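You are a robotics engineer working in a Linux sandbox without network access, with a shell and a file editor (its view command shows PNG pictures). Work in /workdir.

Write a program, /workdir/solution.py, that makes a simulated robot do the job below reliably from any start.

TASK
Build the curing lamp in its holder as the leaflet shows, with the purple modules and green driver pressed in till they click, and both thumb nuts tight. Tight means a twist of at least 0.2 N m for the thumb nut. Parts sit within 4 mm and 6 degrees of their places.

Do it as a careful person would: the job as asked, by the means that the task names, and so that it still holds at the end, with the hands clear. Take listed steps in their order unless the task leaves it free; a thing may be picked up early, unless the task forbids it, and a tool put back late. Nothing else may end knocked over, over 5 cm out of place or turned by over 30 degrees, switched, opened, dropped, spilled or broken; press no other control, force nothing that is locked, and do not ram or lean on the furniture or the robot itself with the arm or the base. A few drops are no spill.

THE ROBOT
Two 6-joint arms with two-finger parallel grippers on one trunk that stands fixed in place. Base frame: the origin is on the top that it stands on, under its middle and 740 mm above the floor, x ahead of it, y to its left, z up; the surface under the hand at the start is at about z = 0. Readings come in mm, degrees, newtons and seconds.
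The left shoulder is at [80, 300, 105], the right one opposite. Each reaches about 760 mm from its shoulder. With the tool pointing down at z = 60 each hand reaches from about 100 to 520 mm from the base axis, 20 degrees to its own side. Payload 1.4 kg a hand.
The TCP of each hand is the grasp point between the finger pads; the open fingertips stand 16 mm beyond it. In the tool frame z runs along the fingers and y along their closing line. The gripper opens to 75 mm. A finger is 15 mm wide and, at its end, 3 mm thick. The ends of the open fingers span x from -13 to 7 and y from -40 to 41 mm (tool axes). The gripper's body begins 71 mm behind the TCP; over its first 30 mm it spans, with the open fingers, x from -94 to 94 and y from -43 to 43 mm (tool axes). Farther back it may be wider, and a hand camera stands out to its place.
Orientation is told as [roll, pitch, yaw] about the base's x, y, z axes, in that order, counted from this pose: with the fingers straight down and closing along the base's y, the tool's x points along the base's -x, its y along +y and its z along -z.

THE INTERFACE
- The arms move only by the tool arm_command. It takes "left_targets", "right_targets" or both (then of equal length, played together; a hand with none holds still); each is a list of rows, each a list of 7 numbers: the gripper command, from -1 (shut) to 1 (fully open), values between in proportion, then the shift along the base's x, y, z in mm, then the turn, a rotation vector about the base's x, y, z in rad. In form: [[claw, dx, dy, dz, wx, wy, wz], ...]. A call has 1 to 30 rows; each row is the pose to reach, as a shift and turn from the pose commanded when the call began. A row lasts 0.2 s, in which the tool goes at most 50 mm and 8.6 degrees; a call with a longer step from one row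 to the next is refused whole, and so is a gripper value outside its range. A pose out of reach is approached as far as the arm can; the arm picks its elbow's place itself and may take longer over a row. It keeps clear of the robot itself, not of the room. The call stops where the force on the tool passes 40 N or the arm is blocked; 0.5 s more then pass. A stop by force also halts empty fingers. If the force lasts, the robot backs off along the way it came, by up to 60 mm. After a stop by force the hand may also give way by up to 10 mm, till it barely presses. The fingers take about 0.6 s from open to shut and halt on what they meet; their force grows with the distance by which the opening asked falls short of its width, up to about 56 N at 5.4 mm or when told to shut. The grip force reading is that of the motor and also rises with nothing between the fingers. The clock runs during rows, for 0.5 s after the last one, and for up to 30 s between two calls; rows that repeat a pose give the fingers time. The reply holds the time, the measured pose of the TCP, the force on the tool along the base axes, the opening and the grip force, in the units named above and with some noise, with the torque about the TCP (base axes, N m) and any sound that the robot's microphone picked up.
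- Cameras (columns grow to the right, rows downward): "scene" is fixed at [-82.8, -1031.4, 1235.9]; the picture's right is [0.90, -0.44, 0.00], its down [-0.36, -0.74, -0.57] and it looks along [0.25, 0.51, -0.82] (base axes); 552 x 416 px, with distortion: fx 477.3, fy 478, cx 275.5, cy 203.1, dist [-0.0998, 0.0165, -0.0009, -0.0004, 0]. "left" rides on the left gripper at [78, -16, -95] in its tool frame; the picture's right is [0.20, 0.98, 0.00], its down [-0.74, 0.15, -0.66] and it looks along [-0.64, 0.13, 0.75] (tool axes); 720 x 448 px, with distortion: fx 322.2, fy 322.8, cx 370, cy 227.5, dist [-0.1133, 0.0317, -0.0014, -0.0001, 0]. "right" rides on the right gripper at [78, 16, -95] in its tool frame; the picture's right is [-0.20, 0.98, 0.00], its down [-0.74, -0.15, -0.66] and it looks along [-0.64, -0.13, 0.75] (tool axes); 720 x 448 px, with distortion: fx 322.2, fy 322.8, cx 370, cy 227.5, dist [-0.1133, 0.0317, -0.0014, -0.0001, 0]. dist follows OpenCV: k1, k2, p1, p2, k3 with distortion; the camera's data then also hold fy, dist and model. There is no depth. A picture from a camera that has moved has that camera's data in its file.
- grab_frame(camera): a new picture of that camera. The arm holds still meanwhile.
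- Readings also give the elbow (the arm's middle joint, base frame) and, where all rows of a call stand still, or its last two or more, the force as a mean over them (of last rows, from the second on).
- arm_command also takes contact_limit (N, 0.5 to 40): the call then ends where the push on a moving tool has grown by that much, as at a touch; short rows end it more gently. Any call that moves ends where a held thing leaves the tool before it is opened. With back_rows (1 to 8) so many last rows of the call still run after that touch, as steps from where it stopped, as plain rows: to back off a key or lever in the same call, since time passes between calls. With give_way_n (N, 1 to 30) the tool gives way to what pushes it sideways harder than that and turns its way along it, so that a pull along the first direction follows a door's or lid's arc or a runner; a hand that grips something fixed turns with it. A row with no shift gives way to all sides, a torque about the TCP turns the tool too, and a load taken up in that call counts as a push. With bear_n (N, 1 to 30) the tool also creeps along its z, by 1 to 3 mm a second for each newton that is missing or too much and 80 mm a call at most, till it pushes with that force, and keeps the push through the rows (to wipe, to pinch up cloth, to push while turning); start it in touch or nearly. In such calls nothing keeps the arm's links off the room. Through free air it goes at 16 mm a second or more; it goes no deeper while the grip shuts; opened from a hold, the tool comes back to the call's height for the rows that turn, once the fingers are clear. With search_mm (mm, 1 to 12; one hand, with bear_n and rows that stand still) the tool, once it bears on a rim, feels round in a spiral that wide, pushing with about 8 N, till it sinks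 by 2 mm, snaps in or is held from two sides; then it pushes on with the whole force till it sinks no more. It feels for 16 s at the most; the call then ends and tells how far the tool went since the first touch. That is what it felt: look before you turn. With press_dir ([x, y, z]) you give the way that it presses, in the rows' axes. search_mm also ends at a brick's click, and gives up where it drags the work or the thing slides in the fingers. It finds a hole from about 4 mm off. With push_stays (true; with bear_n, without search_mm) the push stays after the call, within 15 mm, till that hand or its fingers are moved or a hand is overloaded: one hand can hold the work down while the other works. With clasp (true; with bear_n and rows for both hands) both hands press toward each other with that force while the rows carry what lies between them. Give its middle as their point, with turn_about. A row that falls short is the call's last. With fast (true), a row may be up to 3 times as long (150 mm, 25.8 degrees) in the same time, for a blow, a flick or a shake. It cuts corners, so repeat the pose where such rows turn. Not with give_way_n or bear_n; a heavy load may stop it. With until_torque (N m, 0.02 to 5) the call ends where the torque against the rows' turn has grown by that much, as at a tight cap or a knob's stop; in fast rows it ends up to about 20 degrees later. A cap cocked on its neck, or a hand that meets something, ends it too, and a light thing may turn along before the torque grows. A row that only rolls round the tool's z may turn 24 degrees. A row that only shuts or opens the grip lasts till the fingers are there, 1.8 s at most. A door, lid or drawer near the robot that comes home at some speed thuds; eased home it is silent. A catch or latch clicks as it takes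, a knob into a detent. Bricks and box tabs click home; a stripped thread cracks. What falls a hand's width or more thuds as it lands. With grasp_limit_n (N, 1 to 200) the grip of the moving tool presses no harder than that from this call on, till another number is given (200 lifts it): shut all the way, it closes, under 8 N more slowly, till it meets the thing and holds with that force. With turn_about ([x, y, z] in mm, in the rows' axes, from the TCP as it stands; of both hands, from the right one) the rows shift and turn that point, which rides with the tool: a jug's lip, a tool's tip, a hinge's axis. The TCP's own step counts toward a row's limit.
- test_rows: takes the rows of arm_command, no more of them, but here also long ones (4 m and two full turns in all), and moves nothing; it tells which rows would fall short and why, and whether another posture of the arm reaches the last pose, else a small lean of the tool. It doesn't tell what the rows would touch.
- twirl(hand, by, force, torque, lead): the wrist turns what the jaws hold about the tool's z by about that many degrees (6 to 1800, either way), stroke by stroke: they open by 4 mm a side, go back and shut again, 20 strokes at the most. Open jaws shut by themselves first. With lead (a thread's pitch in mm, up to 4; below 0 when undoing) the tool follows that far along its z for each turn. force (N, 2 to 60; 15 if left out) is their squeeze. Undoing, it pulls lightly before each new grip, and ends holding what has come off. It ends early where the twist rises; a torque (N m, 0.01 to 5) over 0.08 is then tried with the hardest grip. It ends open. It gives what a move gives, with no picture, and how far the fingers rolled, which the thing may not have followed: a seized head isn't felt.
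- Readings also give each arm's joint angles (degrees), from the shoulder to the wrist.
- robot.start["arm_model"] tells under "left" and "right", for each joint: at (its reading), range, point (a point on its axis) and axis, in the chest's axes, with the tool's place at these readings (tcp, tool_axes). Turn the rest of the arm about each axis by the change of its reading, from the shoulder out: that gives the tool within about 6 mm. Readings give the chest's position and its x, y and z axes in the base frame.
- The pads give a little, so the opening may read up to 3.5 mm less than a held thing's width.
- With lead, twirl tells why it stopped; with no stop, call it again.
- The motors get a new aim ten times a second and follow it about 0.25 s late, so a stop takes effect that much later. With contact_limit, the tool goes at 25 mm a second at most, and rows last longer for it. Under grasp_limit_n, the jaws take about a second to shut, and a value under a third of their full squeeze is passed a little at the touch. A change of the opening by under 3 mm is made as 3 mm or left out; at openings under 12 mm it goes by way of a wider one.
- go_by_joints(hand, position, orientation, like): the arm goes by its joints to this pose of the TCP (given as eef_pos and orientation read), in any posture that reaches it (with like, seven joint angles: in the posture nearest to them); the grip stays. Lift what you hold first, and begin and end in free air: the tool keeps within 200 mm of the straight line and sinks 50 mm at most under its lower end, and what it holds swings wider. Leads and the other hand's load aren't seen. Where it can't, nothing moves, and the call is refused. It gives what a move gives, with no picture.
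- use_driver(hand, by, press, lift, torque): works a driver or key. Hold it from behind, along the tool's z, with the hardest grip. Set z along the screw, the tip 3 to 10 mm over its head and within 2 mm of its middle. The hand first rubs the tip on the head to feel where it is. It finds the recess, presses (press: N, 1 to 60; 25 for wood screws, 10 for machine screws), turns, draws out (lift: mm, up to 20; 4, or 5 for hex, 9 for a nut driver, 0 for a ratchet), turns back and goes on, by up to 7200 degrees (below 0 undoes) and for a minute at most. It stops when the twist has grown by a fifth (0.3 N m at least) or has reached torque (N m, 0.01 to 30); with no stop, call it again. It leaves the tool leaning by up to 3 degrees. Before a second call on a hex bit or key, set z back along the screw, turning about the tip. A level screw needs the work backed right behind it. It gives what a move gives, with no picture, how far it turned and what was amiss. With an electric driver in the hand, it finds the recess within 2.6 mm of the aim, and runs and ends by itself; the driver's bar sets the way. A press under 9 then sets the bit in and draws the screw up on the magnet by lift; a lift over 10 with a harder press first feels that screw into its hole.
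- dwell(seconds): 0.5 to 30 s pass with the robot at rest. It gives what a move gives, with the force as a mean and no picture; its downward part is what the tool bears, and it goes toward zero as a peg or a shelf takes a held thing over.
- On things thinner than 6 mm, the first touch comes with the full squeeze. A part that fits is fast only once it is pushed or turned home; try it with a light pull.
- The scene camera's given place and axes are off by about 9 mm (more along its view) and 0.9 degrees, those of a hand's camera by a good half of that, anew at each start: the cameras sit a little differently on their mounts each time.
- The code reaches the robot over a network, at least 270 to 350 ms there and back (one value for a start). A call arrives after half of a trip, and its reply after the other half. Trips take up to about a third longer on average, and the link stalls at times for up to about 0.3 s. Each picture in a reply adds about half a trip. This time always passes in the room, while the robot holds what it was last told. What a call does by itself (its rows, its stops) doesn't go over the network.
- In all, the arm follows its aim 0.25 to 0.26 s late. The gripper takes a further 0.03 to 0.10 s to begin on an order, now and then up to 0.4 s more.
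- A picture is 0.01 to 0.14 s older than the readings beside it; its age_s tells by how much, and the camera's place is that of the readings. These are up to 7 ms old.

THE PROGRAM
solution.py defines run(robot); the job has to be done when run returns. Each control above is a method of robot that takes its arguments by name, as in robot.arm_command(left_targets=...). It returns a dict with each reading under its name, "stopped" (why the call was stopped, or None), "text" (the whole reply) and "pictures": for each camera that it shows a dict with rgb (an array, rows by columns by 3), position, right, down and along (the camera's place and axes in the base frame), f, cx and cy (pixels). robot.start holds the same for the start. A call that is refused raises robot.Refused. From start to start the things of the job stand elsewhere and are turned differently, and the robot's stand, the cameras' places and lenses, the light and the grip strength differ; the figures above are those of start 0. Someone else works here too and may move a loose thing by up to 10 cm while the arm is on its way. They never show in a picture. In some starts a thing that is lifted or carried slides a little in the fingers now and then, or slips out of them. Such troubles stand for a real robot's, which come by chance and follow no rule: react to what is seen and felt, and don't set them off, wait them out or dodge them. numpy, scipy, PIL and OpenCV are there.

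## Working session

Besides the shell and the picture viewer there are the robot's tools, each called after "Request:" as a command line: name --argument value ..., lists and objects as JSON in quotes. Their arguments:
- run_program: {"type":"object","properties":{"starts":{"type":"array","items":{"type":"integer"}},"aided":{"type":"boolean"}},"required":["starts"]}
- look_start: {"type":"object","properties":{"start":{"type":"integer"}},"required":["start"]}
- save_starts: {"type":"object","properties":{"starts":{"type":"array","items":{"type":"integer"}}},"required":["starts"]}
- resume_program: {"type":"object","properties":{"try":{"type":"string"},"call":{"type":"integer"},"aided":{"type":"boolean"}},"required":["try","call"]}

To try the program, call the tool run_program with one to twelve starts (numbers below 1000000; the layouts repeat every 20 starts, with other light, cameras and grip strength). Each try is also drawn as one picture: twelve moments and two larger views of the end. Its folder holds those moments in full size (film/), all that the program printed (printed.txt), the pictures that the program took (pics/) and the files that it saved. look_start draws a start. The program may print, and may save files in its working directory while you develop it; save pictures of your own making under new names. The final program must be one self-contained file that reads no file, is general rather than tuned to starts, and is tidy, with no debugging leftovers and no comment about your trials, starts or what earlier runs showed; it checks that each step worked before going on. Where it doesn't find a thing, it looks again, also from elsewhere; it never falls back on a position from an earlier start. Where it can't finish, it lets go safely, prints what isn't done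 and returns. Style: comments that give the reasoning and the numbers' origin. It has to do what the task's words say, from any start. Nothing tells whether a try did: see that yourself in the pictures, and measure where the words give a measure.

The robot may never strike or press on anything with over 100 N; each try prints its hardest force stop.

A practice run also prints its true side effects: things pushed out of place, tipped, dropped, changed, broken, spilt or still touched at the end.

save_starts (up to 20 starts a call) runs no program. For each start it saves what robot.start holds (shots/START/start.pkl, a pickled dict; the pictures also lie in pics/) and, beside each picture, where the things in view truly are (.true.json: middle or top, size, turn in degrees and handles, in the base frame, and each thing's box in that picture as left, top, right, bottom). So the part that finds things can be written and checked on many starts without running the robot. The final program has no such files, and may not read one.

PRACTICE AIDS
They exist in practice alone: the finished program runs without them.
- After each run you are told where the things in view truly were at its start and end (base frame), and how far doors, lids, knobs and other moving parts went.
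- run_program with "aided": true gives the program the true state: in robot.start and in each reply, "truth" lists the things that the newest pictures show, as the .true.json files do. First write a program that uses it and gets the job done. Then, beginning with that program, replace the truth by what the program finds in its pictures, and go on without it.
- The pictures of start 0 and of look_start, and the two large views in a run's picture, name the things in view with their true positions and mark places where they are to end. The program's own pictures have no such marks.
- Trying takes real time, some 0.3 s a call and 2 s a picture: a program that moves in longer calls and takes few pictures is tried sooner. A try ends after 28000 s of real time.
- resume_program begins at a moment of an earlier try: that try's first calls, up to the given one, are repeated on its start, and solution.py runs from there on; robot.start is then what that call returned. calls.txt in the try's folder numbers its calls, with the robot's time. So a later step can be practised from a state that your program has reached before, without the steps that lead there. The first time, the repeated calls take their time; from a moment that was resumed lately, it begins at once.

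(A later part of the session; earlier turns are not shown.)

```bash
cd /workdir; cat src/h_find.py; sed -n 1,260p src/i_job.py
```

```text
# ---------------------------------------------------------------------------
# Finding the parts
# ---------------------------------------------------------------------------


def patch(kind, yaw):
    """For the map cells round a part: how far each is outside its outline, and on which side of its length."""
    cells = int((np.linalg.norm(kind.size[:2]) / 2 + 8) / View.PITCH)
    offsets = np.stack(np.meshgrid(*[View.PITCH * np.arange(-cells, cells + 1)] * 2), axis=-1) @ turn(Z * yaw * DEG)[:2, :2]
    if kind.round:
        return np.linalg.norm(offsets, axis=-1) - kind.size[0] / 2, offsets[..., 0] > 0
    return (np.abs(offsets) - kind.size[:2] / 2).max(axis=-1), offsets[..., 0] > 0


def unlikeness(view, kind):
    """A picture that is low where the colour is the part's."""
    tone = view.picture.tone
    if kind is not LENS:
        return tone @ kind.colour.astype(np.float32)
    # The lens is light and faintly blue. Dark things beside a strip mustn't make it count as light.
    light = tone.mean(axis=2)
    return np.minimum(2 * np.abs(tone[..., 2] - tone[..., 0] - 0.15), 0.25) - np.maximum(light, np.median(light[view.clear > 0.5]) - 0.1)


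def suggest(view, kind, lamp):
    """Poses at which the picture has a patch of the part's colour and outline."""
    foot = TRAY_FLOOR + (8 if kind is LENS else 0)  # the lens lies in its cradle
    top = foot + kind.size[2] * (1 if kind.round else 0.6)
    tone, seen, places = view.from_above(unlikeness(view, kind), top)
    eye, back = view.camera()[:3, 3], inverse(lamp.pose)
    wanted = seen & (np.linalg.norm(places - eye, axis=-1) < SIGHT)
    wanted[wanted] = ~HOLDER.blocks(apply(back, eye), apply(back, places[wanted]))
    yaws, scores = range(0, 1 if kind.round else 180, 15), []
    for yaw in yaws:
        outside, side = patch(kind, yaw)
        depth = 2.5 if kind is REFLECTOR else 10  # only a reflector's rim is sure to be bright
        core, share = mean_over(tone, seen, (outside <= 0) & (outside > -depth))
        bands = [mean_over(tone, seen, (outside > 2) & (outside < 8) & half)[0] for half in (side, ~side)]
        scores.append(((np.minimum(*bands) if kind is LENS else np.mean(bands, axis=0)) - core) * (share > 0.7) * wanted)
    best = np.argmax(scores, axis=0)
    return [upright(places[cell] * [1, 1, 0] + foot * Z, yaws[best[cell]])
            for cell in peaks(np.max(scores, axis=0), 0.1, max(15, kind.size[1] / 4), 12 if kind.round else 4)]


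def refine(picture, kind, start, spread, covers, slack):
    """Fits a part's edges from a close start. slack: how far a long one may be off lengthwise."""
    fit = Fit(picture, kind.shape, start, spread, covers, 6)
    if kind.long:  # the long edges have outvoted the ends so far
        along = lattice((0, slack, 0), (1, 0.4, 1)) @ fit.pose[:3, :3].T
        fit = Fit(picture, kind.shape, picture.slide(kind.shape, fit.pose, covers, along, 1.5)[1], spread, covers, 3)
    return fit


def fit_standing(view, kind, pose, things, span, twist=0, upset=False):
    """Fits a part that stands within span mm and twist degrees of a pose. An upset one may lean on something."""
    camera, covers = view.camera(), view.covers(things)
    given = pose = inverse(camera) @ pose
    pitch = 0 if kind.round else 500 / kind.size[1]  # degrees for 4 mm at its ends
    for span, fineness, twist in ((span, 2, twist), (2, 0.7, pitch / 2)):
        shifts = lattice((span, span, 0), (fineness,) * 3) @ camera[:3, :3]
        yaws = lattice([twist], [pitch * fineness / 2])[:, 0] if pitch else [0]
        pose = max((view.picture.slide(kind.shape, pose @ upright(0 * Z, yaw), covers, shifts, 1 + fineness) for yaw in yaws),
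                   key=lambda tried: tried[0])[1]
    spread = (6, 6, 5, 1, 1, 0.01 if kind.round else 5)
    best = refine(view.picture, kind, pose, spread, covers, 14)
    if kind in (REFLECTOR, NUT):  # a highlight may have passed for the outline, so they get other starts too
        for start, scale in ((given, 1), (pose, 0.975), (given, 0.975)):
            if best.share < 0.8 and (scale == 1 or best.share > 0.4):
                fit = refine(view.picture, kind, frame(scale * start[:3, 3], start[:3, :3]), spread, covers, 14)
                best = fit if fit.share > best.share else best
    if upset and not kind.round:
        middle, shifts = best.pose @ frame(Z * kind.size[2] / 2), lattice((8, 8, 0), (2, 2, 2)) @ camera[:3, :3]
        leans = [(pitch, 0) for pitch in (0, 7, -7, 14, -14)] + [(0, roll) for roll in (12, -12) if kind is not LENS]
        spread = (8, 8, 8, 5, 0.5 if kind is LENS else 5, 5)  # a rod's roll doesn't show
        for lean in leans:
            start = middle @ nudge([0, 0, 0, *lean, 0]) @ frame(-Z * kind.size[2] / 2)
            start = view.picture.slide(kind.shape, start, covers, shifts, 2.5)[1]
            fit = refine(view.picture, kind, Fit(view.picture, kind.shape, start, spread, covers, 9).pose, spread, covers, 14)
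            best = fit if fit.share > best.share + 0.02 else best
    return best


def evidence(fit, picture, credit=0):
    """The share of edges found, on that one of the part's four sides on which it is least.

    credit: so many samples count as found on each side, for a part that needn't be wholly in view.
    """
    if not fit.count:
        return 0.0
    along = unit(picture.pixels(apply(fit.pose, fit.place + Y)) - picture.pixels(apply(fit.pose, fit.place)))
    sides = np.round(np.arctan2(dot(fit.normal, along[:, ::-1] * [-1, 1]), dot(fit.normal, along)) / DEG / 90) % 4
    return min((fit.found[sides == side].sum() + credit) / ((sides == side).sum() + max(credit, 1)) for side in range(4))


def fit_held(view, part):
    """Fits the part in the hand. Between flat pads it can slide along them and swing about their closing line."""
    tool, covers = inverse(view.arm.mount()), view.hand_covers()[:1]
    shifts, tries = lattice((9, 0, 9), (1, 1, 1)) @ tool[:3, :3].T, []
    for swing in range(-12, 13, 4):
        swung = tool @ frame(8 * Z, turn(Y * swing * DEG)) @ frame(-8 * Z) @ part.taken
        contrast, pose = view.picture.slide(part.shape, swung, covers, shifts, 2)
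        moved = np.linalg.norm(pose[:3, 3] - swung[:3, 3])
        tries.append((contrast - 0.01 * moved - 0.01 * abs(swing), pose))
    across = np.abs(part.taken[1, :3])
    spread = np.r_[2.5 - 2 * across, 0.7 + 2 * across] * [1, 1, 1, 1, 1, 0.01 if part.kind.round else 1]
    kept = Fit(view.picture, part.shape, tool @ part.taken, spread / 2.5, covers, 4)
    slid = refine(view.picture, part.kind, max(tries, key=lambda tried: tried[0])[1], spread, covers, 8)
    # The sides of a long part fit anywhere along it, so its ends get more say.
    merits = [(fit.share + evidence(fit, view.picture, 2)) / 2 if part.kind.long else fit.share for fit in (kept, slid)]
    return slid if merits[1] > merits[0] + 0.06 else kept


def fit_lamp(view, lamp, things, span):
    """Fits the lamp within span mm of where it is thought to be."""
    camera, covers = view.camera(), view.covers(things)
    expected = inverse(camera) @ lamp.pose
    shifts = lattice((span, span, span / 2), (1, 1, 1.5)) @ camera[:3, :3]
    start = view.picture.slide(lamp.shape, expected, covers, shifts, 1.5)[1]
    return Fit(view.picture, lamp.shape, expected, span * np.array([0.35, 0.35, 0.3, 0.04, 0.04, 0.09]), covers, 4, start)


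def level(pose):
    return upright(pose[:3, 3], yaw_of(pose))


def find_parts(view, kind, lamp, upset):
    """The parts of a kind that stand on the trays or the table.

    One that is upset, as after a fall, may lie askew and close to other things, so less is asked of its sighting.
    """
    camera, parts, doubt = view.camera(), [], 0.1 * upset
    span, twist = (6, 0) if kind.round else (10, 90) if kind is DRIVER else (24, 15)  # how far a patch may be off
    for pose in suggest(view, kind, lamp):
        fit = fit_standing(view, kind, pose, [lamp], span, twist, upset)
        found, sure = camera @ fit.pose, evidence(fit, view.picture)
        note('find', kind.name, fit.share, sure, fit.count, found, np.linalg.norm(fit.pose[:3, 3]))  #DBG
        # Far out stands the leaflet, whose drawings look like the parts.
        least = 0.35 - doubt if found[0, 3] < 445 else 0.55
        stands = (-8 < found[2, 3] < pose[2, 3] + (22 if upset else 12)
                  and HOLDER.distance(apply(inverse(lamp.pose) @ found, 0 * Z)) > (5 if upset else 14))
        if fit.share > (0.75 if kind is LENS else 0.6) - doubt and sure > least and fit.count > 30 and stands:
            parts.append(Part(kind, found if upset else level(found), sure - np.linalg.norm(fit.pose[:3, 3]) / 400))
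    return parts
# ---------------------------------------------------------------------------
# Bringing a held part home
# ---------------------------------------------------------------------------


class Trouble(Exception):
    """The job can't go on."""


class Miss(Exception):
    """An attempt went wrong, and another may work."""


class Fitting:
    """A held part on its way to a seat. Heights count from the seat; x and y are the anchor's."""

    LIGHT = -2.5 * Z  # N; a push that just overcomes the friction of the joints
    REST = 2.6        # a module waits on its catch at 2 mm, and on the rim of its socket at 3.5

    def __init__(self, arm, anchor, seat=np.eye(4)):
        self.arm, self.anchor, self.seat, self.kind = arm, anchor, seat, arm.load.kind

    def tool(self, height, x=0.0, y=0.0, turned=np.eye(3)):
        part = frame(self.seat[:3, 3] + (x, y, height), turned @ self.seat[:3, :3])
        return self.anchor.pose @ part @ inverse(self.arm.load.grip)

    def offset(self):
        return (inverse(self.anchor.pose) @ self.arm.pose() @ self.arm.load.grip - self.seat)[:3, 3]

    def height(self):
        return self.offset()[2]

    def sink(self, height):
        """Eases the part down and then leans on it. Pushed in free air it would drift aside."""
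        poses = [self.tool(h) for h in np.r_[np.linspace(self.height(), height, 6)[1:], height, height]]
        self.arm.creep(poses, np.outer([0, 0, 0, 0, 0.5, 1, 1], self.LIGHT))
        say('sink', round(height, 1), self.offset(), self.arm['contact_force'])  #DBG

    def search(self, radius=9):
        """Rubs the part round in a spiral on what holds it up. It trails the command by several mm.

        A long part has to meet two holes or slots, so it is also turned to and fro.
        """
        height, radii = self.height() - 1, np.r_[np.linspace(2, radius, 5 * radius), radius * np.linspace(0.75, 0, 4), 0]
        wiggle = self.kind.long * np.minimum(radii / 3, 3) * np.sin(1.3 * np.arange(len(radii)))
        self.arm.creep([self.tool(height, r * np.cos(0.8 * i), r * np.sin(0.8 * i), turn(Z * yaw * DEG))
                        for i, (r, yaw) in enumerate(zip(radii, wiggle))], self.LIGHT)
        say('SEARCH', radius, self.offset())  #DBG

    def lower(self):
        """Brings the part down in stages, with ever wider searches where it is held up. Returns whether it is down."""
        radius, ledge = 0, np.inf
        while self.arm.holds() and not self.arm.astray:
            aim = self.height() - max(6, self.kind.guide / 6)
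            aim = aim if aim > self.REST else -1
            self.sink(aim)
            *aside, height = self.offset()
            if height < self.REST and aim < 0:
                return True
            if height < self.kind.guide - 8:  # it is well in its guide, so the hand needn't pull against that
                self.seat = shifted(self.seat, [*(aside - np.clip(aside, -1.5, 1.5)), 0])
            if height > aim + 2.5:
                radius, ledge = (9, height) if height < ledge - 6 else (radius + 3, ledge)
                if radius > 15:
                    break
                self.search(radius)
        return False

    def hook(self):
        """The lens has about a millimetre of room at each end. So one end goes in first and slides up to its wall."""
        def tool(end, depth, y, tilt):
            rise = self.kind.size[1] / 2 * np.sin(tilt * DEG)
            return self.tool(self.kind.guide - depth + rise, 0, end * y, turn(-X * end * tilt * DEG))

        end = max((-1, 1), key=lambda end: self.arm.linkage.room(self.arm.solve(tool(end, 0, 0, 5))))
        self.arm.settle(tool(end, -3, -3.5, 5), 0.8)
        self.arm.creep([tool(end, depth, -3.5, 5) for depth in (-1, 1, 3, 5, 6, 6)])
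        say('hook in', end, self.offset())  #DBG
        self.arm.creep([tool(end, 6, y, 5) for y in (-2, -0.5, 1, 2.5, 3.5, 3.5)])
        say('hook at wall', self.offset(), self.arm['contact_force'])  #DBG
        self.arm.creep([tool(end, 6, 3.5, tilt) for tilt in np.linspace(5, 0, 8)], 1.0 * end * self.anchor.pose[:3, 1])
        say('hook level', self.offset(), self.arm['contact_force'])  #DBG

    def centre(self):
        """Draws the lens back from the wall that it was set against."""
        y = 0.0
        for _ in range(4):
            if abs(self.offset()[1]) > 0.5:
                y -= self.offset()[1]
                self.arm.creep([self.tool(0.5, 0, y)] * 3)
                say('centre', y, self.offset())  #DBG

    def click(self):
        """Presses till the catch snaps, which takes about 15 N."""
        snaps, posture, push = self.arm.link.snaps, self.arm.joints, 3
        for goal in (12, 16, 19, 22, 26):
            pushes = np.r_[np.linspace(push, goal, 2 + (goal - push) // 3)[1:], goal]
            self.arm.send([posture] * len(pushes), np.outer(pushes, -Z))
            push = goal
            say('press', goal, self.arm.link.snaps > snaps, self.offset(), step_of(inverse(self.arm.pose(posture)) @ self.arm.pose())[3:], self.arm['contact_force'])  #DBG
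            if self.arm.link.snaps > snaps or self.arm.astray:
                break
        if not self.arm.astray:
            self.arm.send([posture] * 5, np.outer(np.linspace(push, 2, 6)[1:], -Z))

    def fast(self):
        """Whether the part stays down in a light pull."""
        height, posture = self.height(), self.arm.joints
        self.arm.send([posture] * 4, np.outer([1, 3, 5, 5], Z))
        rise = self.height() - height
        say('pull', rise, self.arm['contact_force'])  #DBG
        self.arm.send([posture] * 2)
        return self.arm.holds() and rise < 2

    def caught(self):
        """Whether something holds the part from the sides. A free one follows 6 of the 10 mm, a held one 2."""
        height, ends = self.height() - 4, []
        for y in (5, -5, 0):
            self.arm.go(self.tool(height, 0, y), 0.3)
            ends.append(self.offset()[1])
        say('caught', ends[0] - ends[1], self.offset())  #DBG
        return ends[0] - ends[1] < 3.5

    def start_thread(self):
        """Sets a nut onto the chamfer of its stud, and turns it on under a light push."""
        self.sink(-2)
        if not self.caught():
            self.search()
            if not self.caught():
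                return False
        height, path = self.height() - 1, []
        for angle in range(0, 200, 5):
            joints = self.arm.solve(self.tool(height, turned=turn(-Z * angle * DEG)))
            if self.arm.linkage.room(joints) < 2:
                break
            path.append(joints)
        if path:
            self.arm.follow(path, pace=2, forces=self.LIGHT, fast=True)
        say('started', 5 * len(path), self.offset(), self.arm['moment'])  #DBG
        return self.fast()

    def insert(self):
        """Takes the part from just over its guide to its seat. Returns whether it is home."""
        if self.kind is NUT:
            return self.start_thread()
        if self.kind is LENS:
            self.hook()
        snaps, down = self.arm.link.snaps, self.lower()
        if self.kind is LENS and down:
            self.centre()
        if self.kind not in (MODULE, DRIVER):
            return down
        if not self.arm.holds() or self.arm.astray:
            return False
        self.click()
        return self.arm.link.snaps > snaps or self.fast()


# ---------------------------------------------------------------------------
# The job
# ---------------------------------------------------------------------------


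class Job:
    # Where a hand looks from when it seeks something: azimuth, radius, height and lean.
    LOOKOUTS = [(azimuth, radius, height, lean) for radius, height, lean in ((180, 190, 10), (300, 180, 15))
                for azimuth in (0, 35, 70, -35, -70)]

    def __init__(self, robot):
        self.link = Link(robot)
        self.calibration = Calibration(self.link.arms)
        self.arms = []    # those that are calibrated
        self.lamp = None  # the base with all that is mounted on it
        self.loose = []   # sightings of parts, the best first
        self.snags = []   # places where a finger has landed
        self.upset = None  # the kind of a part that has fallen, or doesn't show as it should
        self.steps = list(STEPS)

    def look(self, arm):
        return View(arm, self.link.robot.grab_frame(camera=arm.side)['pictures'][arm.side])

    def travel(self, arm, pose):
        for other in self.link.arms:
            if other is not arm:
                other.park()
        if arm.load is None:
            return arm.travel(pose, HIGH)
        # Any part that is still to come may stand anywhere, since someone may have moved it.
        level = TRAY_FLOOR + max([28] + [kind.size[2] for kind, _, _ in self.steps[1:]])
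        return arm.travel(pose, Relief(level, apply(self.lamp.pose, self.lamp.shape.points)))

    def look_from(self, arm, *vantage):
        arm.opening = 4  # shut fingers hide least
        self.travel(arm, arm.vantage(*vantage))
        return self.look(arm)

    # ----- Getting to know the robot and the table -----

    def calibrate(self, arm):
        """Finds the lamp with this arm's camera and views it from all round. Returns the views."""
        calibration, views, vantages = self.calibration, [], self.LOOKOUTS
        if calibration.lamp is not None:
            vantages = [arm.overlook(calibration.lamp[:3, 3], aside) for aside in (0, 15, -15)]
        for vantage in vantages:
            views.append(self.look_from(arm, *vantage))
            fit = find_lamp(views[-1])
            say('first', arm.side, fit and (round(fit.share, 2), fit.count))  #DBG
            if fit and fit.share > 0.7:
                calibration.add_lamp(views[-1], fit)
                break
        else:
            return []
        # Near and far and to both sides, so that every joint's error shows. x stays short of the leaflet.
        for aside, radius, lean in ((-45, 200, 10), (-30, 440, 20), (30, 440, 20), (45, 200, 10)):
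            azimuth = np.clip(bearing(calibration.lamp[:3, 3] - arm.linkage.foot) + aside, -70, 70)
            view = self.look_from(arm, azimuth, min(radius, 320 / np.cos(azimuth * DEG)), 165, lean, calibration.lamp[:3, 3])
            views.append(view)
            fit = find_lamp(view)
            if not fit or fit.share < 0.7:
                fit = Fit(view.picture, LAMP, inverse(view.camera()) @ calibration.lamp, (9, 9, 9, 2, 2, 2), view.hand_covers(), 14)
            say('cal', round(fit.share, 2), fit.count, step_of(inverse(calibration.lamp) @ view.camera() @ fit.pose))  #DBG
            if fit.share > 0.7 and fit.count > 80:
                calibration.add_lamp(view, fit)
        self.arms.append(arm)
        return views

    def prepare(self):
        right, left = self.link.arms
        for arm in (right, left):
            view = View(arm, self.link.robot.start['pictures'][arm.side])
            self.calibration.add_fingers(view, find_fingers(view))
        views = []
        for arm in (right, left, right):  # an arm that didn't find the lamp may learn of it from the other
            if arm not in self.arms:
                views += self.calibrate(arm)
        if not self.arms:
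            raise Trouble('the lamp base was not found')
        self.lamp = Thing(Assembly((BASE, np.eye(4))), self.calibration.lamp)
        for view in views:
            self.notice(view)

    def known(self, kind):
        """The best sightings of a kind, as many as there are parts left."""
        return [part for part in self.loose if part.kind is kind][:sum(step[0] is kind for step in self.steps)]

    def notice(self, view):
        """Enters the parts that a view shows. One that is missing loses merit, but still counts as an obstacle."""
        sightings, self.loose = self.loose, []
        for part in sightings:
            part.merit -= 0.4 * view.shows(part)
        for kind in dict.fromkeys(step[0] for step in self.steps):
            sightings += find_parts(view, kind, self.lamp, kind is self.upset)
        for part in sorted(sightings, key=lambda part: -part.merit):
            if not any(part.overlaps(other) for other in self.loose):
                self.loose.append(part)

    def forget(self, part):
        self.loose = [other for other in self.loose if not other.overlaps(part)]

    def obstacles(self, part):
```

```bash
cd /workdir; sed -n 261,560p src/i_job.py; cat mk.py
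```

```text
        return [self.lamp] + self.snags + [other for other in self.loose if not other.overlaps(part)]

    def survey(self, kind):
        """Looks over the table till a part of this kind turns up."""
        say('SURVEY', kind.name, stamp())  #DBG
        views = []
        for radius in sorted({vantage[1] for vantage in self.LOOKOUTS}):
            for arm in sorted(self.arms, key=lambda arm: arm.parked):
                for vantage in sorted(vantage for vantage in self.LOOKOUTS if vantage[1] == radius):
                    views.append(self.look_from(arm, *vantage))
                    self.notice(views[-1])
                    if self.known(kind):
                        return
        self.upset = kind
        for view in views:
            self.notice(view)
        if not self.known(kind):
            raise Trouble(f'no {kind.name} was found')

    def track_lamp(self, view, span, things=()):
        """The base has a millimetre of play in its holder, and the calibration errs by up to four."""
        fit = fit_lamp(view, self.lamp, things, span)
        say('lamp', round(fit.share, 2), fit.count, step_of(inverse(self.lamp.pose) @ view.camera() @ fit.pose))  #DBG
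        if fit.share > 0.5 and fit.count > 30:
            self.lamp.pose = view.camera() @ fit.pose

    # ----- Moving a part -----

    def plan(self, kind, goal):
        for _ in range(2):
            if not self.known(kind):
                self.survey(kind)
            parts = self.known(kind)
            if parts[0].pose[2, 3] > DECK - 10:  # one that lies on the lamp is in the way of the others
                parts = parts[:1]
            way = min((best_transfer(self.arms, part, goal, self.obstacles(part)) for part in parts), key=lambda way: way.cost)
            if way.cost < np.inf:
                return way
            say('NO WAY', kind.name, [(p.kind.name, p.pose[:3, 3]) for p in self.loose])  #DBG
            self.loose, self.snags = [], []  # what seems to be in the way may have been moved, or misread
        raise Trouble(f'the {kind.name} is out of reach')

    def confirm(self, way, span, twist=0, around=True):
        """Looks whether the part is still there and, with around, whether the fingers still have room."""
        view, part, upset = self.look(way.arm), way.part, way.part.kind is self.upset
        mark('hover' if twist else 'middle' if around else 'near')  #DBG
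        fit = fit_standing(view, part.kind, part.pose, [self.lamp], span, twist, upset)
        say('refit', span, round(fit.share, 2), fit.count, round(evidence(fit, view.picture, 2), 2), step_of(inverse(part.pose) @ view.camera() @ fit.pose), (view.camera() @ fit.pose)[2, 3].round(1))  #DBG
        self.forget(part)
        # A long part's sides fit anywhere along it, so its ends count too; close up, the fingers hide much of them.
        if fit.share < 0.48 or evidence(fit, view.picture, 2) < (0.28 if around else 0.2):
            say('NOT THERE', true_near(part.pose, part.kind))  #DBG
            raise Miss
        part.pose = view.camera() @ fit.pose if upset else level(view.camera() @ fit.pose)
        self.loose.append(Part(part.kind, part.pose, 1.0))
        if around:
            self.notice(view)
            if effort(way.arm, part.pose @ way.grasp.pose, way.grasp.opening, 15, self.obstacles(part)) == np.inf:
                say('REPLAN')  #DBG
                raise Miss

    def pick(self, way):
        """Takes the part. It may be moved at any time, so the hand looks three times on its way down."""
        arm, part, grasp = way.arm, way.part, way.grasp
        part.pose = way.origin

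        def tool(height):
            return part.pose @ frame(height * Z) @ grasp.pose

        over = part.kind.size[2] - part.kind.tip + 8
        arm.opening = grasp.opening
        # Higher than the tallest part, and drawn back to have both ends in view.
        self.travel(arm, tool(max(over + 27, 62)) @ frame(X * part.kind.size[1] / 4))
        self.confirm(way, 20, 6)
        arm.go(tool(over + 10))
        arm.settle(tool(over), 2.5)
        self.confirm(way, 6)
        arm.settle(tool(over), 2.0)
        if arm.descend(tool, over, 4):
            self.confirm(way, 3, around=False)
            arm.settle(tool(0), 1.2)
        say('at grasp', step_of(inverse(tool(0)) @ arm.pose()))  #DBG
        if arm.pose()[2, 3] > tool(3.5)[2, 3]:
            say('SNAG', true_near(part.pose, part.kind, self, arm))  #DBG
            self.snags += [Thing(SNAG, frame(apply(arm.pose(), (0, side * (grasp.opening / 2 + 1.5), 16)))) for side in (-1, 1)]
            raise Miss
        self.forget(part)
        arm.grip(0, grasp_limit_n=part.kind.squeeze)
        say('grip', arm['grip_width'], arm['grip_force'])  #DBG
        if arm.astray or abs(arm['grip_width'] - grasp.width + 1) > 3:
            say('BAD GRIP', true_near(part.pose, part.kind, self, arm))  #DBG
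            raise Miss
        part.grip = part.taken = inverse(arm.pose()) @ part.pose
        part.grip[1, 3] = 0  # the fingers have centred it
        way.origin, arm.load, arm.width = part.pose, part, arm['grip_width']

    def sight(self, fitting, span):
        """Sees how the part sits in the hand and where the lamp is. In one picture, the arm's errors drop out."""
        arm, part = fitting.arm, fitting.arm.load
        if not arm.holds():
            raise Miss
        view = self.look(arm)
        mark('over' if span > 3 else 'close')  #DBG
        fit = fit_held(view, part)
        say('in hand', round(fit.share, 2), fit.count, step_of(arm.mount() @ fit.pose @ inverse(part.taken)), 'tip', apply(inverse(arm.mount() @ fit.pose), 16 * Z)[2].round(1))  #DBG
        if fit.share > 0.45:
            part.grip = arm.mount() @ fit.pose
            view.held = [(part.shape, part.grip)]
        self.track_lamp(view, span)
        say('aligned', fitting.offset())  #DBG

    def align(self, fitting):
        """Brings the held part just over its guide."""
        arm, kind = fitting.arm, fitting.kind
        pose = fitting.tool(kind.guide + 20)  # from here the seat shows in front of a small part
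        if kind.long:
            # It would hide the lamp but for one stud, so the hand first stands aside, clear of the arm's own foot.
            asides = [shifted(pose, pose[:3, :3] @ at(back, across * np.sign(arm.seat[1, 3]), 0) * [1, 1, 0])
                      for back, across in ((60, -90), (60, -60), (0, 100))]
            pose = next((aside for aside in asides if arm.radius(aside) > 135), pose)
        self.travel(arm, pose)
        self.sight(fitting, 7)
        if kind.long:
            self.travel(arm, fitting.tool(kind.guide + 14))
        for _ in range(3):
            arm.settle(fitting.tool(kind.guide + 3), 1.5)
            self.sight(fitting, 1.5 if kind.long else 3)
            if np.linalg.norm(fitting.offset()[:2]) < 4:  # after a larger correction, look again
                break
        inject(self)  #DBG
        arm.settle(fitting.tool(kind.guide + 3), 0.5)

    def release(self, way):
        arm, part = way.arm, way.part
        arm.send([arm.joints])  # ends the push, or the hand would drop as the fingers open
        part.pose, arm.load = arm.pose() @ part.grip, None
        arm.grip(way.grasp.width + 10)
        arm.go(shifted(arm.pose(), (part.kind.size[2] + 20) * Z))

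    def deliver(self, way):
        """Takes the held part to its seat and lets go of it."""
        seat = inverse(self.lamp.pose) @ way.goal
        for _ in range(3):
            fitting = Fitting(way.arm, self.lamp, seat)
            self.align(fitting)
            if fitting.insert():
                return self.release(way)
            if not way.arm.holds():
                break
            say('AGAIN', stamp())  #DBG
        raise Miss

    def seated(self, way, seat):
        """Looks whether the part lies on its seat, and returns just where."""
        view, part = self.look(way.arm), way.part
        mark('after')  #DBG
        self.track_lamp(view, 4, [part])
        expected = inverse(view.camera()) @ self.lamp.pose @ seat
        fit = Fit(view.picture, part.shape, expected, (2, 2, 0.5, 1, 1, 0.01 if part.kind.round else 1), view.covers([self.lamp]), 6)
        miss = step_of(inverse(expected) @ fit.pose)
        say('seated', round(fit.share, 2), fit.count, miss, true_near(self.lamp.pose @ seat, part.kind))  #DBG
        if fit.share < 0.45 or np.linalg.norm(miss[:3]) > 4:
            say('NOT SEATED')  #DBG
            self.loose.insert(0, Part(part.kind, level(part.pose), 2.0))
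            raise Miss
        return seat @ upright(miss[:3] * [1, 1, 0], miss[5]) if part.kind.long else seat

    def start_over(self, way):
        """Frees the hand after a miss, and looks where the part is now."""
        arm, part, places = way.arm, way.part, [way.origin[:3, 3]]
        if arm.holds():
            say('PUT BACK')  #DBG
            fitting = Fitting(arm, Thing(None, way.origin))
            self.travel(arm, fitting.tool(20))
            arm.settle(fitting.tool(9), 1.2)
            for height in (3, -1):
                fitting.sink(height)
            self.release(way)
            self.loose.insert(0, Part(part.kind, level(part.pose), 0.5))
        else:
            if arm.load:  # it has slipped out, and the arm stopped there
                say('LOST', arm['grip_width'], arm.pose()[:3, 3], true_near(arm.pose(), part.kind, self, arm))  #DBG
                self.upset = part.kind
                places.append(arm.pose()[:3, 3])
                if np.linalg.norm((arm.pose() @ part.grip - way.goal)[:2, 3]) < 20:  # it may have dropped onto its seat
                    self.loose.insert(0, Part(part.kind, way.goal, 2.0))
            arm.load = None
            arm.grip(way.grasp.opening)
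            arm.go(shifted(arm.pose(), part.kind.size[2] * Z))
        for place in places:
            self.notice(self.look_from(arm, *arm.overlook(place)))

    def mount(self, kind, seat):
        for _ in range(8):
            way = self.plan(kind, self.lamp.pose @ seat)
            say('==', kind.name, way.arm.side, 'lean', way.grasp.lean, 'cost', round(way.cost, 1), way.part.pose[:3, 3], 'known', len(self.loose), stamp())  #DBG
            try:
                self.pick(way)
                self.deliver(way)
                return seat if kind is NUT else self.seated(way, seat)  # a nut has stood a pull already
            except Miss:
                self.start_over(way)
        raise Trouble(f'the {kind.name} could not be mounted')

    # ----- The nuts -----

    def stroke(self, arm, pose, grasp):
        """The postures of the widest clockwise turn that the arm can give a nut."""
        tools = [pose @ upright(0 * Z, yaw) @ grasp.pose for yaw in range(0, 360, 5)]
        postures = sorted((arm.solve(tool) for tool in tools if effort(arm, tool, 36, 8, []) < np.inf), key=lambda joints: joints[5])
        gaps = np.flatnonzero(np.diff([joints[5] for joints in postures]) > 8) + 1
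        return max(np.split(np.array(postures), gaps), key=len)

    def tighten(self, seat):
        """Runs a nut down in strokes of the wrist, and pulls it tight."""
        end = shifted(seat, -6 * Z)  # where it ends; the pads are long enough for all the way
        arm, grasp = max(((arm, Grasp(NUT, 0, lean)) for arm in self.arms for lean in (0, 6, 12, 18)),
                         key=lambda choice: len(self.stroke(choice[0], self.lamp.pose @ end, choice[1])) - 1.5 * choice[1].lean)
        path = self.stroke(arm, self.lamp.pose @ end, grasp)
        say('stroke', arm.side, grasp.lean, 5 * len(path), stamp())  #DBG
        if len(path) < 12:
            raise Trouble('a thumb nut is out of reach')
        arm.opening = 38
        self.travel(arm, shifted(arm.pose(path[len(path) // 2]), 25 * Z))
        self.track_lamp(self.look(arm), 7, [Thing(NUT.shape, self.lamp.pose @ seat)])
        path = self.stroke(arm, self.lamp.pose @ end, grasp)
        arm.go(arm.pose(path[len(path) // 2]), 0.3)
        arm.follow(path[len(path) // 2::-1], pace=3, fast=True)
        idle, turned = [0.07], 0  # the twist that the wrist's own friction shows, N m
        while turned < 3000:      # 6 mm of a 1 mm thread take 2200 degrees
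            arm.grip(0, grasp_limit_n=35)
            if abs(arm['grip_width'] - 25) > 3:
                raise Trouble('a thumb nut came off its stud')
            whole = arm.follow(path, pace=3, fast=True, until_torque=0.15)
            twist, done = arm['moment'][2], path[:1 + np.searchsorted(path[:, 5], arm.joints[5])]
            say('turned', whole, 5 * len(done), twist, arm['contact_force'], arm['grip_width'])  #DBG
            turned += max(5 * len(done), 100)
            arm.grip(36)
            arm.follow(done[::-1], pace=3, fast=True)
            if whole and twist < np.median(idle) + 0.08:
                idle.append(twist)
            elif self.pull_tight(arm, path, np.median(idle)):
                arm.go(shifted(arm.pose(), 30 * Z))
                return
        raise Trouble('a thumb nut does not get tight')

    def pull_tight(self, arm, path, idle):
        """Turns on in small steps with the full grip till the twist is well over the 0.2 N m that is asked."""
        arm.grip(0, grasp_limit_n=200)
        twist = 0.0
        for joints in path[1:11]:
            arm.send([joints] * 2)
            twist = max(twist, arm['moment'][2] - idle)
            say('tight', round(twist, 2), arm['moment'][2], arm['contact_force'], arm.joints[5].round(1))  #DBG
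            if twist > 0.35:
                break
        arm.grip(36)
        arm.follow(path[:1])
        return twist > 0.28

    def build(self):
        if self.lamp is None:  #DBG
            self.prepare()  #DBG
        #FINAL self.prepare()
        while self.steps:
            save(self)  #DBG
            kind, y, z = self.steps[0]
            seat = self.mount(kind, frame((0, y, z)))
            if kind is NUT:
                self.tighten(seat)
                seat = shifted(seat, -5.5 * Z)
            # A reflector has play on its module, so its edges are no guide to the lamp.
            self.lamp.shape.members.append((kind.shape.blank() if kind is REFLECTOR else kind.shape, seat))
            self.steps, self.snags, self.upset = self.steps[1:], [], None

    def withdraw(self):
        for arm in self.link.arms:
            if arm['grip_force'] > 3:  # still shut on a nut
                arm.grip(min(arm['grip_width'] + 12, 75))
            arm.park()


def run(robot):
    robot = Spy(robot)  #DBG
    job = Job(robot)
    job = restore(job, robot)  #DBG
    try:
        job.build()
    except Trouble as trouble:
        print(f'Not done, as {trouble}:', ', '.join(step[0].name for step in job.steps))
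    finally:  #DBG
        finish(job)  #DBG
    job.withdraw()
#!/usr/bin/env python
"""mk.py [final | resume-file]"""
import sys,re,py_compile
arg=sys.argv[1] if len(sys.argv)>1 else ''
R=lambda n:open(f'/workdir/src/{n}.py').read().strip('\n')+'\n\n\n'
head=''.join(map(R,'a_geom b_shape c_parts d_picture e_arm e_arm2 f_view g_plan h_find'.split()));job=R('i_job')
if arg=='final':
    s=''.join(l.replace('#FINAL ','') for l in (head+job).splitlines(True) if not l.rstrip().endswith('#DBG'))
else:
    if arg=="-": arg=""
    if arg: job=job.replace('    job = Job(robot)\n','    job = None\n')
    s=head+f'RESUME={arg!r}\n'+R('xlib')+job+(R(sys.argv[2]) if len(sys.argv)>2 else '')
open('/workdir/solution.py','w').write(s.rstrip('\n')+'\n');py_compile.compile('/workdir/solution.py',doraise=True)
```

```bash
cd /workdir; tail -32 runs/036_start98/say.txt | cut -c1-160; echo; cat runs/0{28,29,30,36}_*/say.txt | grep ^started | awk '{print $2}' | sort -n | uniq -c | tr -s ' \n' ' '; echo; for d in runs/0{28,29,30,36}_*; do grep -A1 ^started $d/say.txt | grep -v '^--' | awk -v d=$d '/^started/{s=$2} /^pull/{ if ($2>1.0 || s<100) print d, s, $2}'; done
```

```text
in hand 0.81 29 [-0.9  0.  -0.4  0.   0.1 -0. ] tip 8.8
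lamp 0.7 140 [-1.3  1.3 -0.3 -0.  -0.   0.2]
aligned [ 2.1 -0.9  5.1]
UNSETTLED [-1.1 -2.5 -5.4] 0.5
sink -2 [-1.1 -3.3 -1.1] [1.9 0.3 3.9]
caught 1.27 [ 0.3 -3.9 -1.3]
started 25 [ 0.6 -2.8 -0.7] [-0.1  0.1  0.1]
pull 1.82 [ 2.4  5.4 -0.8]
stroke left 0 245 call 438 t 1037.3 cpu 208
lamp 0.64 295 [-0.4 -1.7 -1.9  0.1 -0.  -0.3]
turned True 245 0.16 [ 1.4 -2.2  0.8] 25.4
tight 0.0 0.07 [-2.2  0.7 -0.4] -107.9
tight 0.03 0.1 [-2.1  0.6 -0.3] -102.4
tight 0.03 0.09 [-2.9  0.9 -0.6] -97.5
tight 0.03 0.06 [-1.9  0.1  1.3] -92.3
tight 0.03 0.0 [-2.7  0.4  0.2] -87.7
tight 0.03 0.03 [-2.5  0.5  0.5] -82.7
tight 0.03 0.06 [-3.4  0.  -0.3] -77.3
tight 0.03 0.02 [-2.7  1.   0.2] -72.9
tight 0.03 0.04 [-2.  -0.2  1. ] -68.2
tight 0.03 0.07 [-2.6  0.7  0.1] -63.3
turned True 245 0.08 [ 1.4 -0.9  0.2] 24.8
turned True 245 0.11 [ 3.4 -2.8  2. ] 24.8
turned True 245 0.08 [-1.  -1.   0.3] 24.8
turned True 245 0.07 [ 2.8 -2.3  1.6] 24.8
turned True 245 0.08 [ 2.3 -2.2  0.9] 24.8
turned True 245 0.09 [ 2.  -3.6  1.1] 24.8
!! 486 stopped in row 9 (left hand): the torque grew by the amount asked; the commanded pose is now the measured one
turned False 155 -0.06 [-1.  -0.1 -0.1] 24.8
tight 0.22 0.3 [-1.3 -0.3 -0.1] -109.6
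tight 0.3 0.38 [-1.   0.1  0.3] -105.1
tight 0.41 0.49 [-5.1  1.6 -1. ] -100.0

 3 25 4 45 6 50 6 55 3 60 2 65 1 70 1 95 1 100 1 115 1 120 4 125 2 130 5 160 2 165 1 170 5 175 10 180 7 185 2 190 10 195 21 200 
runs/028_start45 45 1.33
runs/028_start54 50 0.8
runs/028_start54 60 0.59
runs/028_start56 50 0.73
runs/028_start56 60 0.82
runs/028_start59 45 0.61
runs/028_start63 50 0.71
runs/028_start63 50 0.27
runs/029_start62 125 1.08
runs/029_start64 55 1.18
runs/029_start65 45 1.25
runs/029_start68 55 0.97
runs/029_start68 65 0.67
runs/029_start71 200 1.29
runs/029_start72 95 0.51
runs/029_start72 70 0.59
runs/029_start74 50 0.51
runs/029_start74 60 0.76
runs/029_start78 130 1.01
runs/029_start78 25 1.11
runs/030_start81 200 1.2
runs/030_start82 195 1.02
runs/030_start82 130 1.33
runs/030_start83 55 4.34
runs/030_start83 55 0.3
runs/030_start83 50 0.64
runs/030_start84 55 1.36
runs/030_start85 45 1.13
runs/030_start88 55 1.05
runs/030_start88 65 0.71
runs/036_start111 185 1.08
runs/036_start98 160 1.12
runs/036_start98 25 13.77
runs/036_start98 25 1.82
```

```bash
cd /workdir; cp -r src src_v2; cat ed.py chk.py src/xlib.py; python - <<'E'
import pickle
s=pickle.load(open('shots/0/start.pkl','rb'))
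print(s['arm_model']['right']['range'])
E
grep -n "self.look(\|\.goal\b\|\.miss\b\|\.trust\b" src/[a-i]_*.py; ls runs/036_start98 runs/030_start83 runs/036_start95 | tr '\n' ' '; grep "^==" runs/036_start95/say.txt runs/036_start93/say.txt runs/030_start83/say.txt | grep -E "housing|nut"
```

```text
def sub(f,a,b):
    s=open(f'/workdir/src/{f}.py').read();assert s.count(a)==1,(f,a,s.count(a));open(f'/workdir/src/{f}.py','w').write(s.replace(a,b))
def between(f,a,b,new):
    s=open(f'/workdir/src/{f}.py').read();i=s.index(a);j=s.index(b,i) if b else len(s);open(f'/workdir/src/{f}.py','w').write(s[:i]+new+s[j:])
import symtable,builtins,sys,ast,re
src=open('solution.py').read();t=symtable.symtable(src,'s','exec');G={s.get_name() for s in t.get_symbols() if s.is_assigned() or s.is_imported() or s.is_namespace()}|set(dir(builtins))
def walk(t):
    for s in t.get_symbols():
        if s.is_global() and s.is_referenced() and s.get_name() not in G: print('undefined',s.get_name(),t.get_name())
    for c in t.get_children(): walk(c)
walk(t)
T=ast.parse(src);defs={n.name for n in ast.walk(T) if isinstance(n,(ast.FunctionDef,ast.ClassDef))}|{n.attr for n in ast.walk(T) if isinstance(n,ast.Attribute) and isinstance(n.ctx,ast.Store)}|{n.id for n in ast.walk(T) if isinstance(n,ast.Name) and isinstance(n.ctx,ast.Store)}
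used={n.attr for n in ast.walk(T) if isinstance(n,ast.Attribute) and isinstance(n.ctx,ast.Load) and not(isinstance(n.value,ast.Name) and n.value.id in('np','cv2'))}
import numpy as np
print('attrs?',sorted(used-defs-set(dir(np.ndarray))-set(dir(list))-set(dir(dict))-set(dir(str))))
names={n.id for n in ast.walk(T) if isinstance(n,ast.Name) and isinstance(n.ctx,ast.Load)}
print('unused',sorted(d for d in defs-used-names if not d.startswith('_')))
import pickle,io,os,time
np.set_printoptions(precision=1,suppress=True,linewidth=200)
LOG=[];CALLS=[0];SPY=[None];OUT=[]
KIND={'light module':MODULE,'reflector':REFLECTOR,'thumb nut':NUT,'driver block':DRIVER,'lamp housing':HOUSING,'glare hood':HOOD,'rod lens':LENS}
class Spy:
    def __init__(s,robot): s.r=robot;s.start=robot.start;s.Refused=robot.Refused;s.truth=robot.start.get('truth');SPY[0]=s;s.clock=0;s.job=None;LOG.append(('start',robot.start))
    def __getattr__(s,n):
        def f(**k):
            t=time.time();r=getattr(s.r,n)(**k);CALLS[0]+=1;s.clock=r.get('clock',s.clock)
            if r.get('truth'): s.truth=r['truth']
            LOG.append(('call',CALLS[0],n,k,{a:b for a,b in r.items() if a!='pictures'},time.time()-t))
            extra=[l for l in r['text'].split('\n') if not l.startswith(('left','right','clock','chest'))]
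            if extra and n!='grab_frame' and extra!=['heard: snap']: say('!!',CALLS[0],'|'.join(extra)[:200])
            if n=='grab_frame':
                j=s.job;a=j.link.arms[k['camera']=='left']
                LOG.append(['pic',a.side,'',dict(call=CALLS[0],reply={q:b for q,b in j.link.reply.items() if q!='pictures'},joints=a.joints.copy(),errors=a.errors.copy(),lamp=None if j.lamp is None else j.lamp.pose,done=len(STEPS)-len(j.steps),load=None if a.load is None else (a.load.kind.name,a.load.grip,a.load.taken),loose=[(p.kind.name,p.pose) for p in j.loose]),r['pictures'][a.side],r.get('truth')])
            return r
        return f
def say(*a):
    with open('say.txt','a') as f: print(*[np.round(x,2) if isinstance(x,float) else np.array(x) if isinstance(x,list) and x and isinstance(x[0],float) else x for x in a],file=f)
def note(*a): LOG.append(('note',CALLS[0])+a)
def mark(tag): [l for l in LOG if l[0]=='pic'][-1][2]=tag
INJECT=[]
def inject(job):
    if INJECT: e=INJECT.pop(0);say('INJECT',e);job.lamp.pose=job.lamp.pose@frame((0,MIDDLE,0))@upright((*e[:2],0),e[2])@frame((0,-MIDDLE,0))
def stamp(): return f'call {CALLS[0]} t {SPY[0].clock} cpu {time.process_time():.0f}'
def true_near(pose,kind,job=None,arm=None):
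    if SPY[0].truth is None: return ''
    if job: job.look(arm)
    c=[k for k in SPY[0].truth if KIND.get(k['name']) is kind]
    if not c: return 'unseen'
    k=min(c,key=lambda k:np.linalg.norm(np.array(k['centre'][:2])-pose[:2,3]));return 'TRUE',k['centre'],k['yaw'],k['tilt'],k['foot_top_z'][0]
SHARED={n:globals()[n] for n in 'MODULE DRIVER REFLECTOR HOUSING LENS HOOD NUT BASE LAMP CAMERA'.split()}
SHARED.update({n+'.shape':k.shape for n,k in list(SHARED.items())[:7]})
def save(job):
    class P(pickle.Pickler):
        def persistent_id(s,o):
            if isinstance(o,Spy): return 'robot'
            if isinstance(o,type) and globals().get(o.__name__) is o and o.__module__==Spy.__module__: return o.__name__
            for n,v in SHARED.items():
                if v is o: return n
    with open(f's{CALLS[0]}.pkl','wb') as f: P(f).dump((CALLS[0],job))
def restore(job,robot):
    if RESUME:
        class U(pickle.Unpickler):
            def persistent_load(s,p): return robot if p=='robot' else SHARED.get(p) or globals()[p]
        CALLS[0],job=U(open(RESUME,'rb')).load()
        job.upset=getattr(job,'upset',None);job.loose.sort(key=lambda p:-p.merit)
        job.lamp.shape.members=[(s.blank() if s is REFLECTOR.shape else s,p) for s,p in job.lamp.shape.members]
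        for a in job.link.arms: a.trim=getattr(a,'trim',np.zeros(6))
    robot.job=job;return job
def finish(job):
    LOG.append(('end',[a.errors for a in job.link.arms],job.calibration.lamp))
    pickle.dump(LOG,open('log.pkl','wb'));print('left',len(job.steps),stamp())
[[-148.0, 173.0], [-88.0, 118.0], [0.0, 0.0], [2.0, 175.0], [-88.0, 88.0], [2.0, 178.0], [-118.0, 118.0]]
src/d_picture.py:142:        self.place, self.goal, self.normal, self.miss, self.trust = place, goal, normal, miss, trust
src/g_plan.py:119:        self.arm, self.grasp, self.part, self.goal = arm, grasp, part, None
src/g_plan.py:122:            cost, self.goal = easiest(arm, goal, grasp, grasp.width + 10, part.kind.guide + 6, things)
src/i_job.py:195:        return self.look(arm)
src/i_job.py:305:        view, part, upset = self.look(way.arm), way.part, way.part.kind is self.upset
src/i_job.py:362:        view = self.look(arm)
src/i_job.py:402:        seat = inverse(self.lamp.pose) @ way.goal
src/i_job.py:415:        view, part = self.look(way.arm), way.part
src/i_job.py:445:                if np.linalg.norm((arm.pose() @ part.grip - way.goal)[:2, 3]) < 20:  # it may have dropped onto its seat
src/i_job.py:446:                    self.loose.insert(0, Part(part.kind, way.goal, 2.0))
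src/i_job.py:485:        self.track_lamp(self.look(arm), 7, [Thing(NUT.shape, self.lamp.pose @ seat)])
runs/030_start83: calls.txt film film.png log.pkl pics printed.txt s101.pkl s131.pkl s154.pkl s176.pkl s214.pkl s24.pkl s250.pkl s289.pkl s319.pkl s411.pkl s49.pkl s73.pkl say.txt solution.py  runs/036_start95: calls.txt film film.png log.pkl pics printed.txt s110.pkl s137.pkl s158.pkl s182.pkl s204.pkl s24.pkl s258.pkl s294.pkl s321.pkl s390.pkl s58.pkl s84.pkl say.txt solution.py  runs/036_start98: calls.txt film film.png log.pkl pics printed.txt s107.pkl s144.pkl s168.pkl s192.pkl s217.pkl s248.pkl s26.pkl s282.pkl s312.pkl s389.pkl s55.pkl s81.pkl say.txt solution.py runs/036_start95/say.txt:== housing right lean 0 cost 10.1 [294.2  44.6   6. ] known 5 call 204 t 515.8 cpu 177
runs/036_start95/say.txt:== thumb nut right lean 0 cost 8.6 [ 264.8 -631.6    6.2] known 2 call 321 t 812.4 cpu 200
runs/036_start95/say.txt:== thumb nut right lean 6 cost 8.6 [ 256.7 -702.1    6.9] known 1 call 390 t 966.5 cpu 202
runs/036_start93/say.txt:== housing right lean 12 cost 10.8 [358.2  86.4   6.1] known 8 call 208 t 518.5 cpu 174
runs/036_start93/say.txt:== thumb nut right lean 0 cost 8.8 [  92.8 -665.9    4. ] known 7 call 326 t 829.8 cpu 204
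runs/036_start93/say.txt:== thumb nut right lean 0 cost 8.8 [  91.2 -668.5    4.7] known 7 call 332 t 843.9 cpu 206
runs/036_start93/say.txt:== thumb nut right lean 0 cost 8.1 [ 112.8 -598.2    6. ] known 7 call 398 t 994.0 cpu 209
runs/030_start83/say.txt:== housing right lean 12 cost 11.9 [361.8  85.    6.5] known 5 call 214 t 541.7 cpu 229
runs/030_start83/say.txt:== thumb nut right lean 0 cost 8.6 [ 177.8 -667.     5.5] known 3 call 319 t 790.8 cpu 254
runs/030_start83/say.txt:== thumb nut right lean 0 cost 8.6 [ 204.  -602.2    4.4] known 2 call 411 t 985.9 cpu 258
```

```bash
cd /workdir; grep -A24 "^== thumb nut" runs/030_start83/say.txt | grep -E "^(==|caught|started|pull|AGAIN|stroke)"; echo; for d in runs/036_*; do echo $d $(grep -E "^(== thumb|started|pull|stroke)" $d/say.txt | awk '/^==/{printf "| %s lean %s ",$4,$6} /^started/{printf "st %s ",$2} /^pull/{printf "p %s ",$2} /^stroke/{printf "%s %s",$2,$4}'); done; sed -n 1,12p runs/036_start93/calls.txt; grep -n "" runs/036_start93/calls.txt | sed -n 228,250p | cut -c1-150
```

```text
== thumb nut right lean 0 cost 8.6 [ 177.8 -667.     5.5] known 3 call 319 t 790.8 cpu 254
caught 2.99 [ 1.  -1.2 -0.4]
started 55 [-0.3 -1.2 -0.4] [ 0.  -0.   0.1]
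pull 4.34 [0.8 0.1 0. ]
AGAIN call 344 t 842.9 cpu 256
caught 1.18 [-1.3  1.5 -0.5]
== thumb nut right lean 0 cost 8.6 [ 204.  -602.2    4.4] known 2 call 411 t 985.9 cpu 258
caught 0.99 [0.1 1.3 0.3]
started 50 [0.2 0.5 0.1] [-0.1 -0.4  0.1]
pull 0.64 [ 1.   1.3 -4.1]
stroke right 0 250 call 441 t 1042.0 cpu 259

runs/036_start111 | right lean 0 st 185 p 1.08 right 255| right lean 0 st 175 p 0.86 right 250
runs/036_start75 | right lean 0 st 180 p 0.64 right 250| right lean 6 st 175 p 0.34 right 245
runs/036_start76 | right lean 0 st 185 p 0.85 right 250| right lean 6 st 175 p 0.67 right 250
runs/036_start77 | right lean 0 st 185 p 0.38 right 250| right lean 6 st 180 p 0.44 right 245
runs/036_start92 | right lean 6 st 170 p 0.02 right 250| right lean 12 st 100 p 0.49 left 240
runs/036_start93 | right lean 0 | right lean 0 st 200 p 0.38 right 255| right lean 0 st 195 p 0.66 right 250
runs/036_start94 | right lean 0 st 185 p 0.58 right 250| right lean 0 st 180 p 0.68 right 250
runs/036_start95 | right lean 0 st 180 p 0.53 right 250| right lean 6 st 175 p 0.35 right 245
runs/036_start96 | right lean 0 st 185 p 0.56 right 250| right lean 6 st 175 p 0.66 right 250
runs/036_start97 | right lean 0 st 185 p 0.63 right 250| right lean 6 st 180 p 0.44 right 245
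runs/036_start98 | right lean 6 st 160 p 1.12 right 240| right lean 24 st 25 p 13.77 st 25 p 1.82 left 245
runs/036_start99 | right lean 0 st 185 p 0.59 right 250| right lean 0 st 180 p 0.67 right 250
1 3.8 s arm_command
2 6.2 s arm_command
3 6.6 s grab_frame
4 10.4 s arm_command
5 10.8 s grab_frame
6 13.1 s arm_command
7 13.5 s grab_frame
8 19.6 s arm_command
9 20.0 s grab_frame
10 23.0 s arm_command
11 23.4 s grab_frame
12 27.3 s arm_command
228:228 567.6 s grab_frame
229:229 570.7 s arm_command
230:230 573.8 s arm_command
231:231 576.6 s arm_command
232:232 578.9 s arm_command
233:233 581.2 s arm_command
234:234 583.6 s arm_command
235:235 585.8 s arm_command
236:236 588.1 s arm_command
237:237 590.4 s arm_command
238:238 597.3 s arm_command
239:239 602.1 s arm_command
240:240 604.4 s arm_command
241:241 611.3 s arm_command
242:242 618.2 s arm_command
243:243 620.0 s arm_command
244:244 622.4 s arm_command
245:245 629.3 s arm_command
246:246 636.3 s arm_command
247:247 641.1 s arm_command
248:248 643.4 s arm_command
249:249 646.5 s arm_command
250:250 646.8 s grab_frame
```

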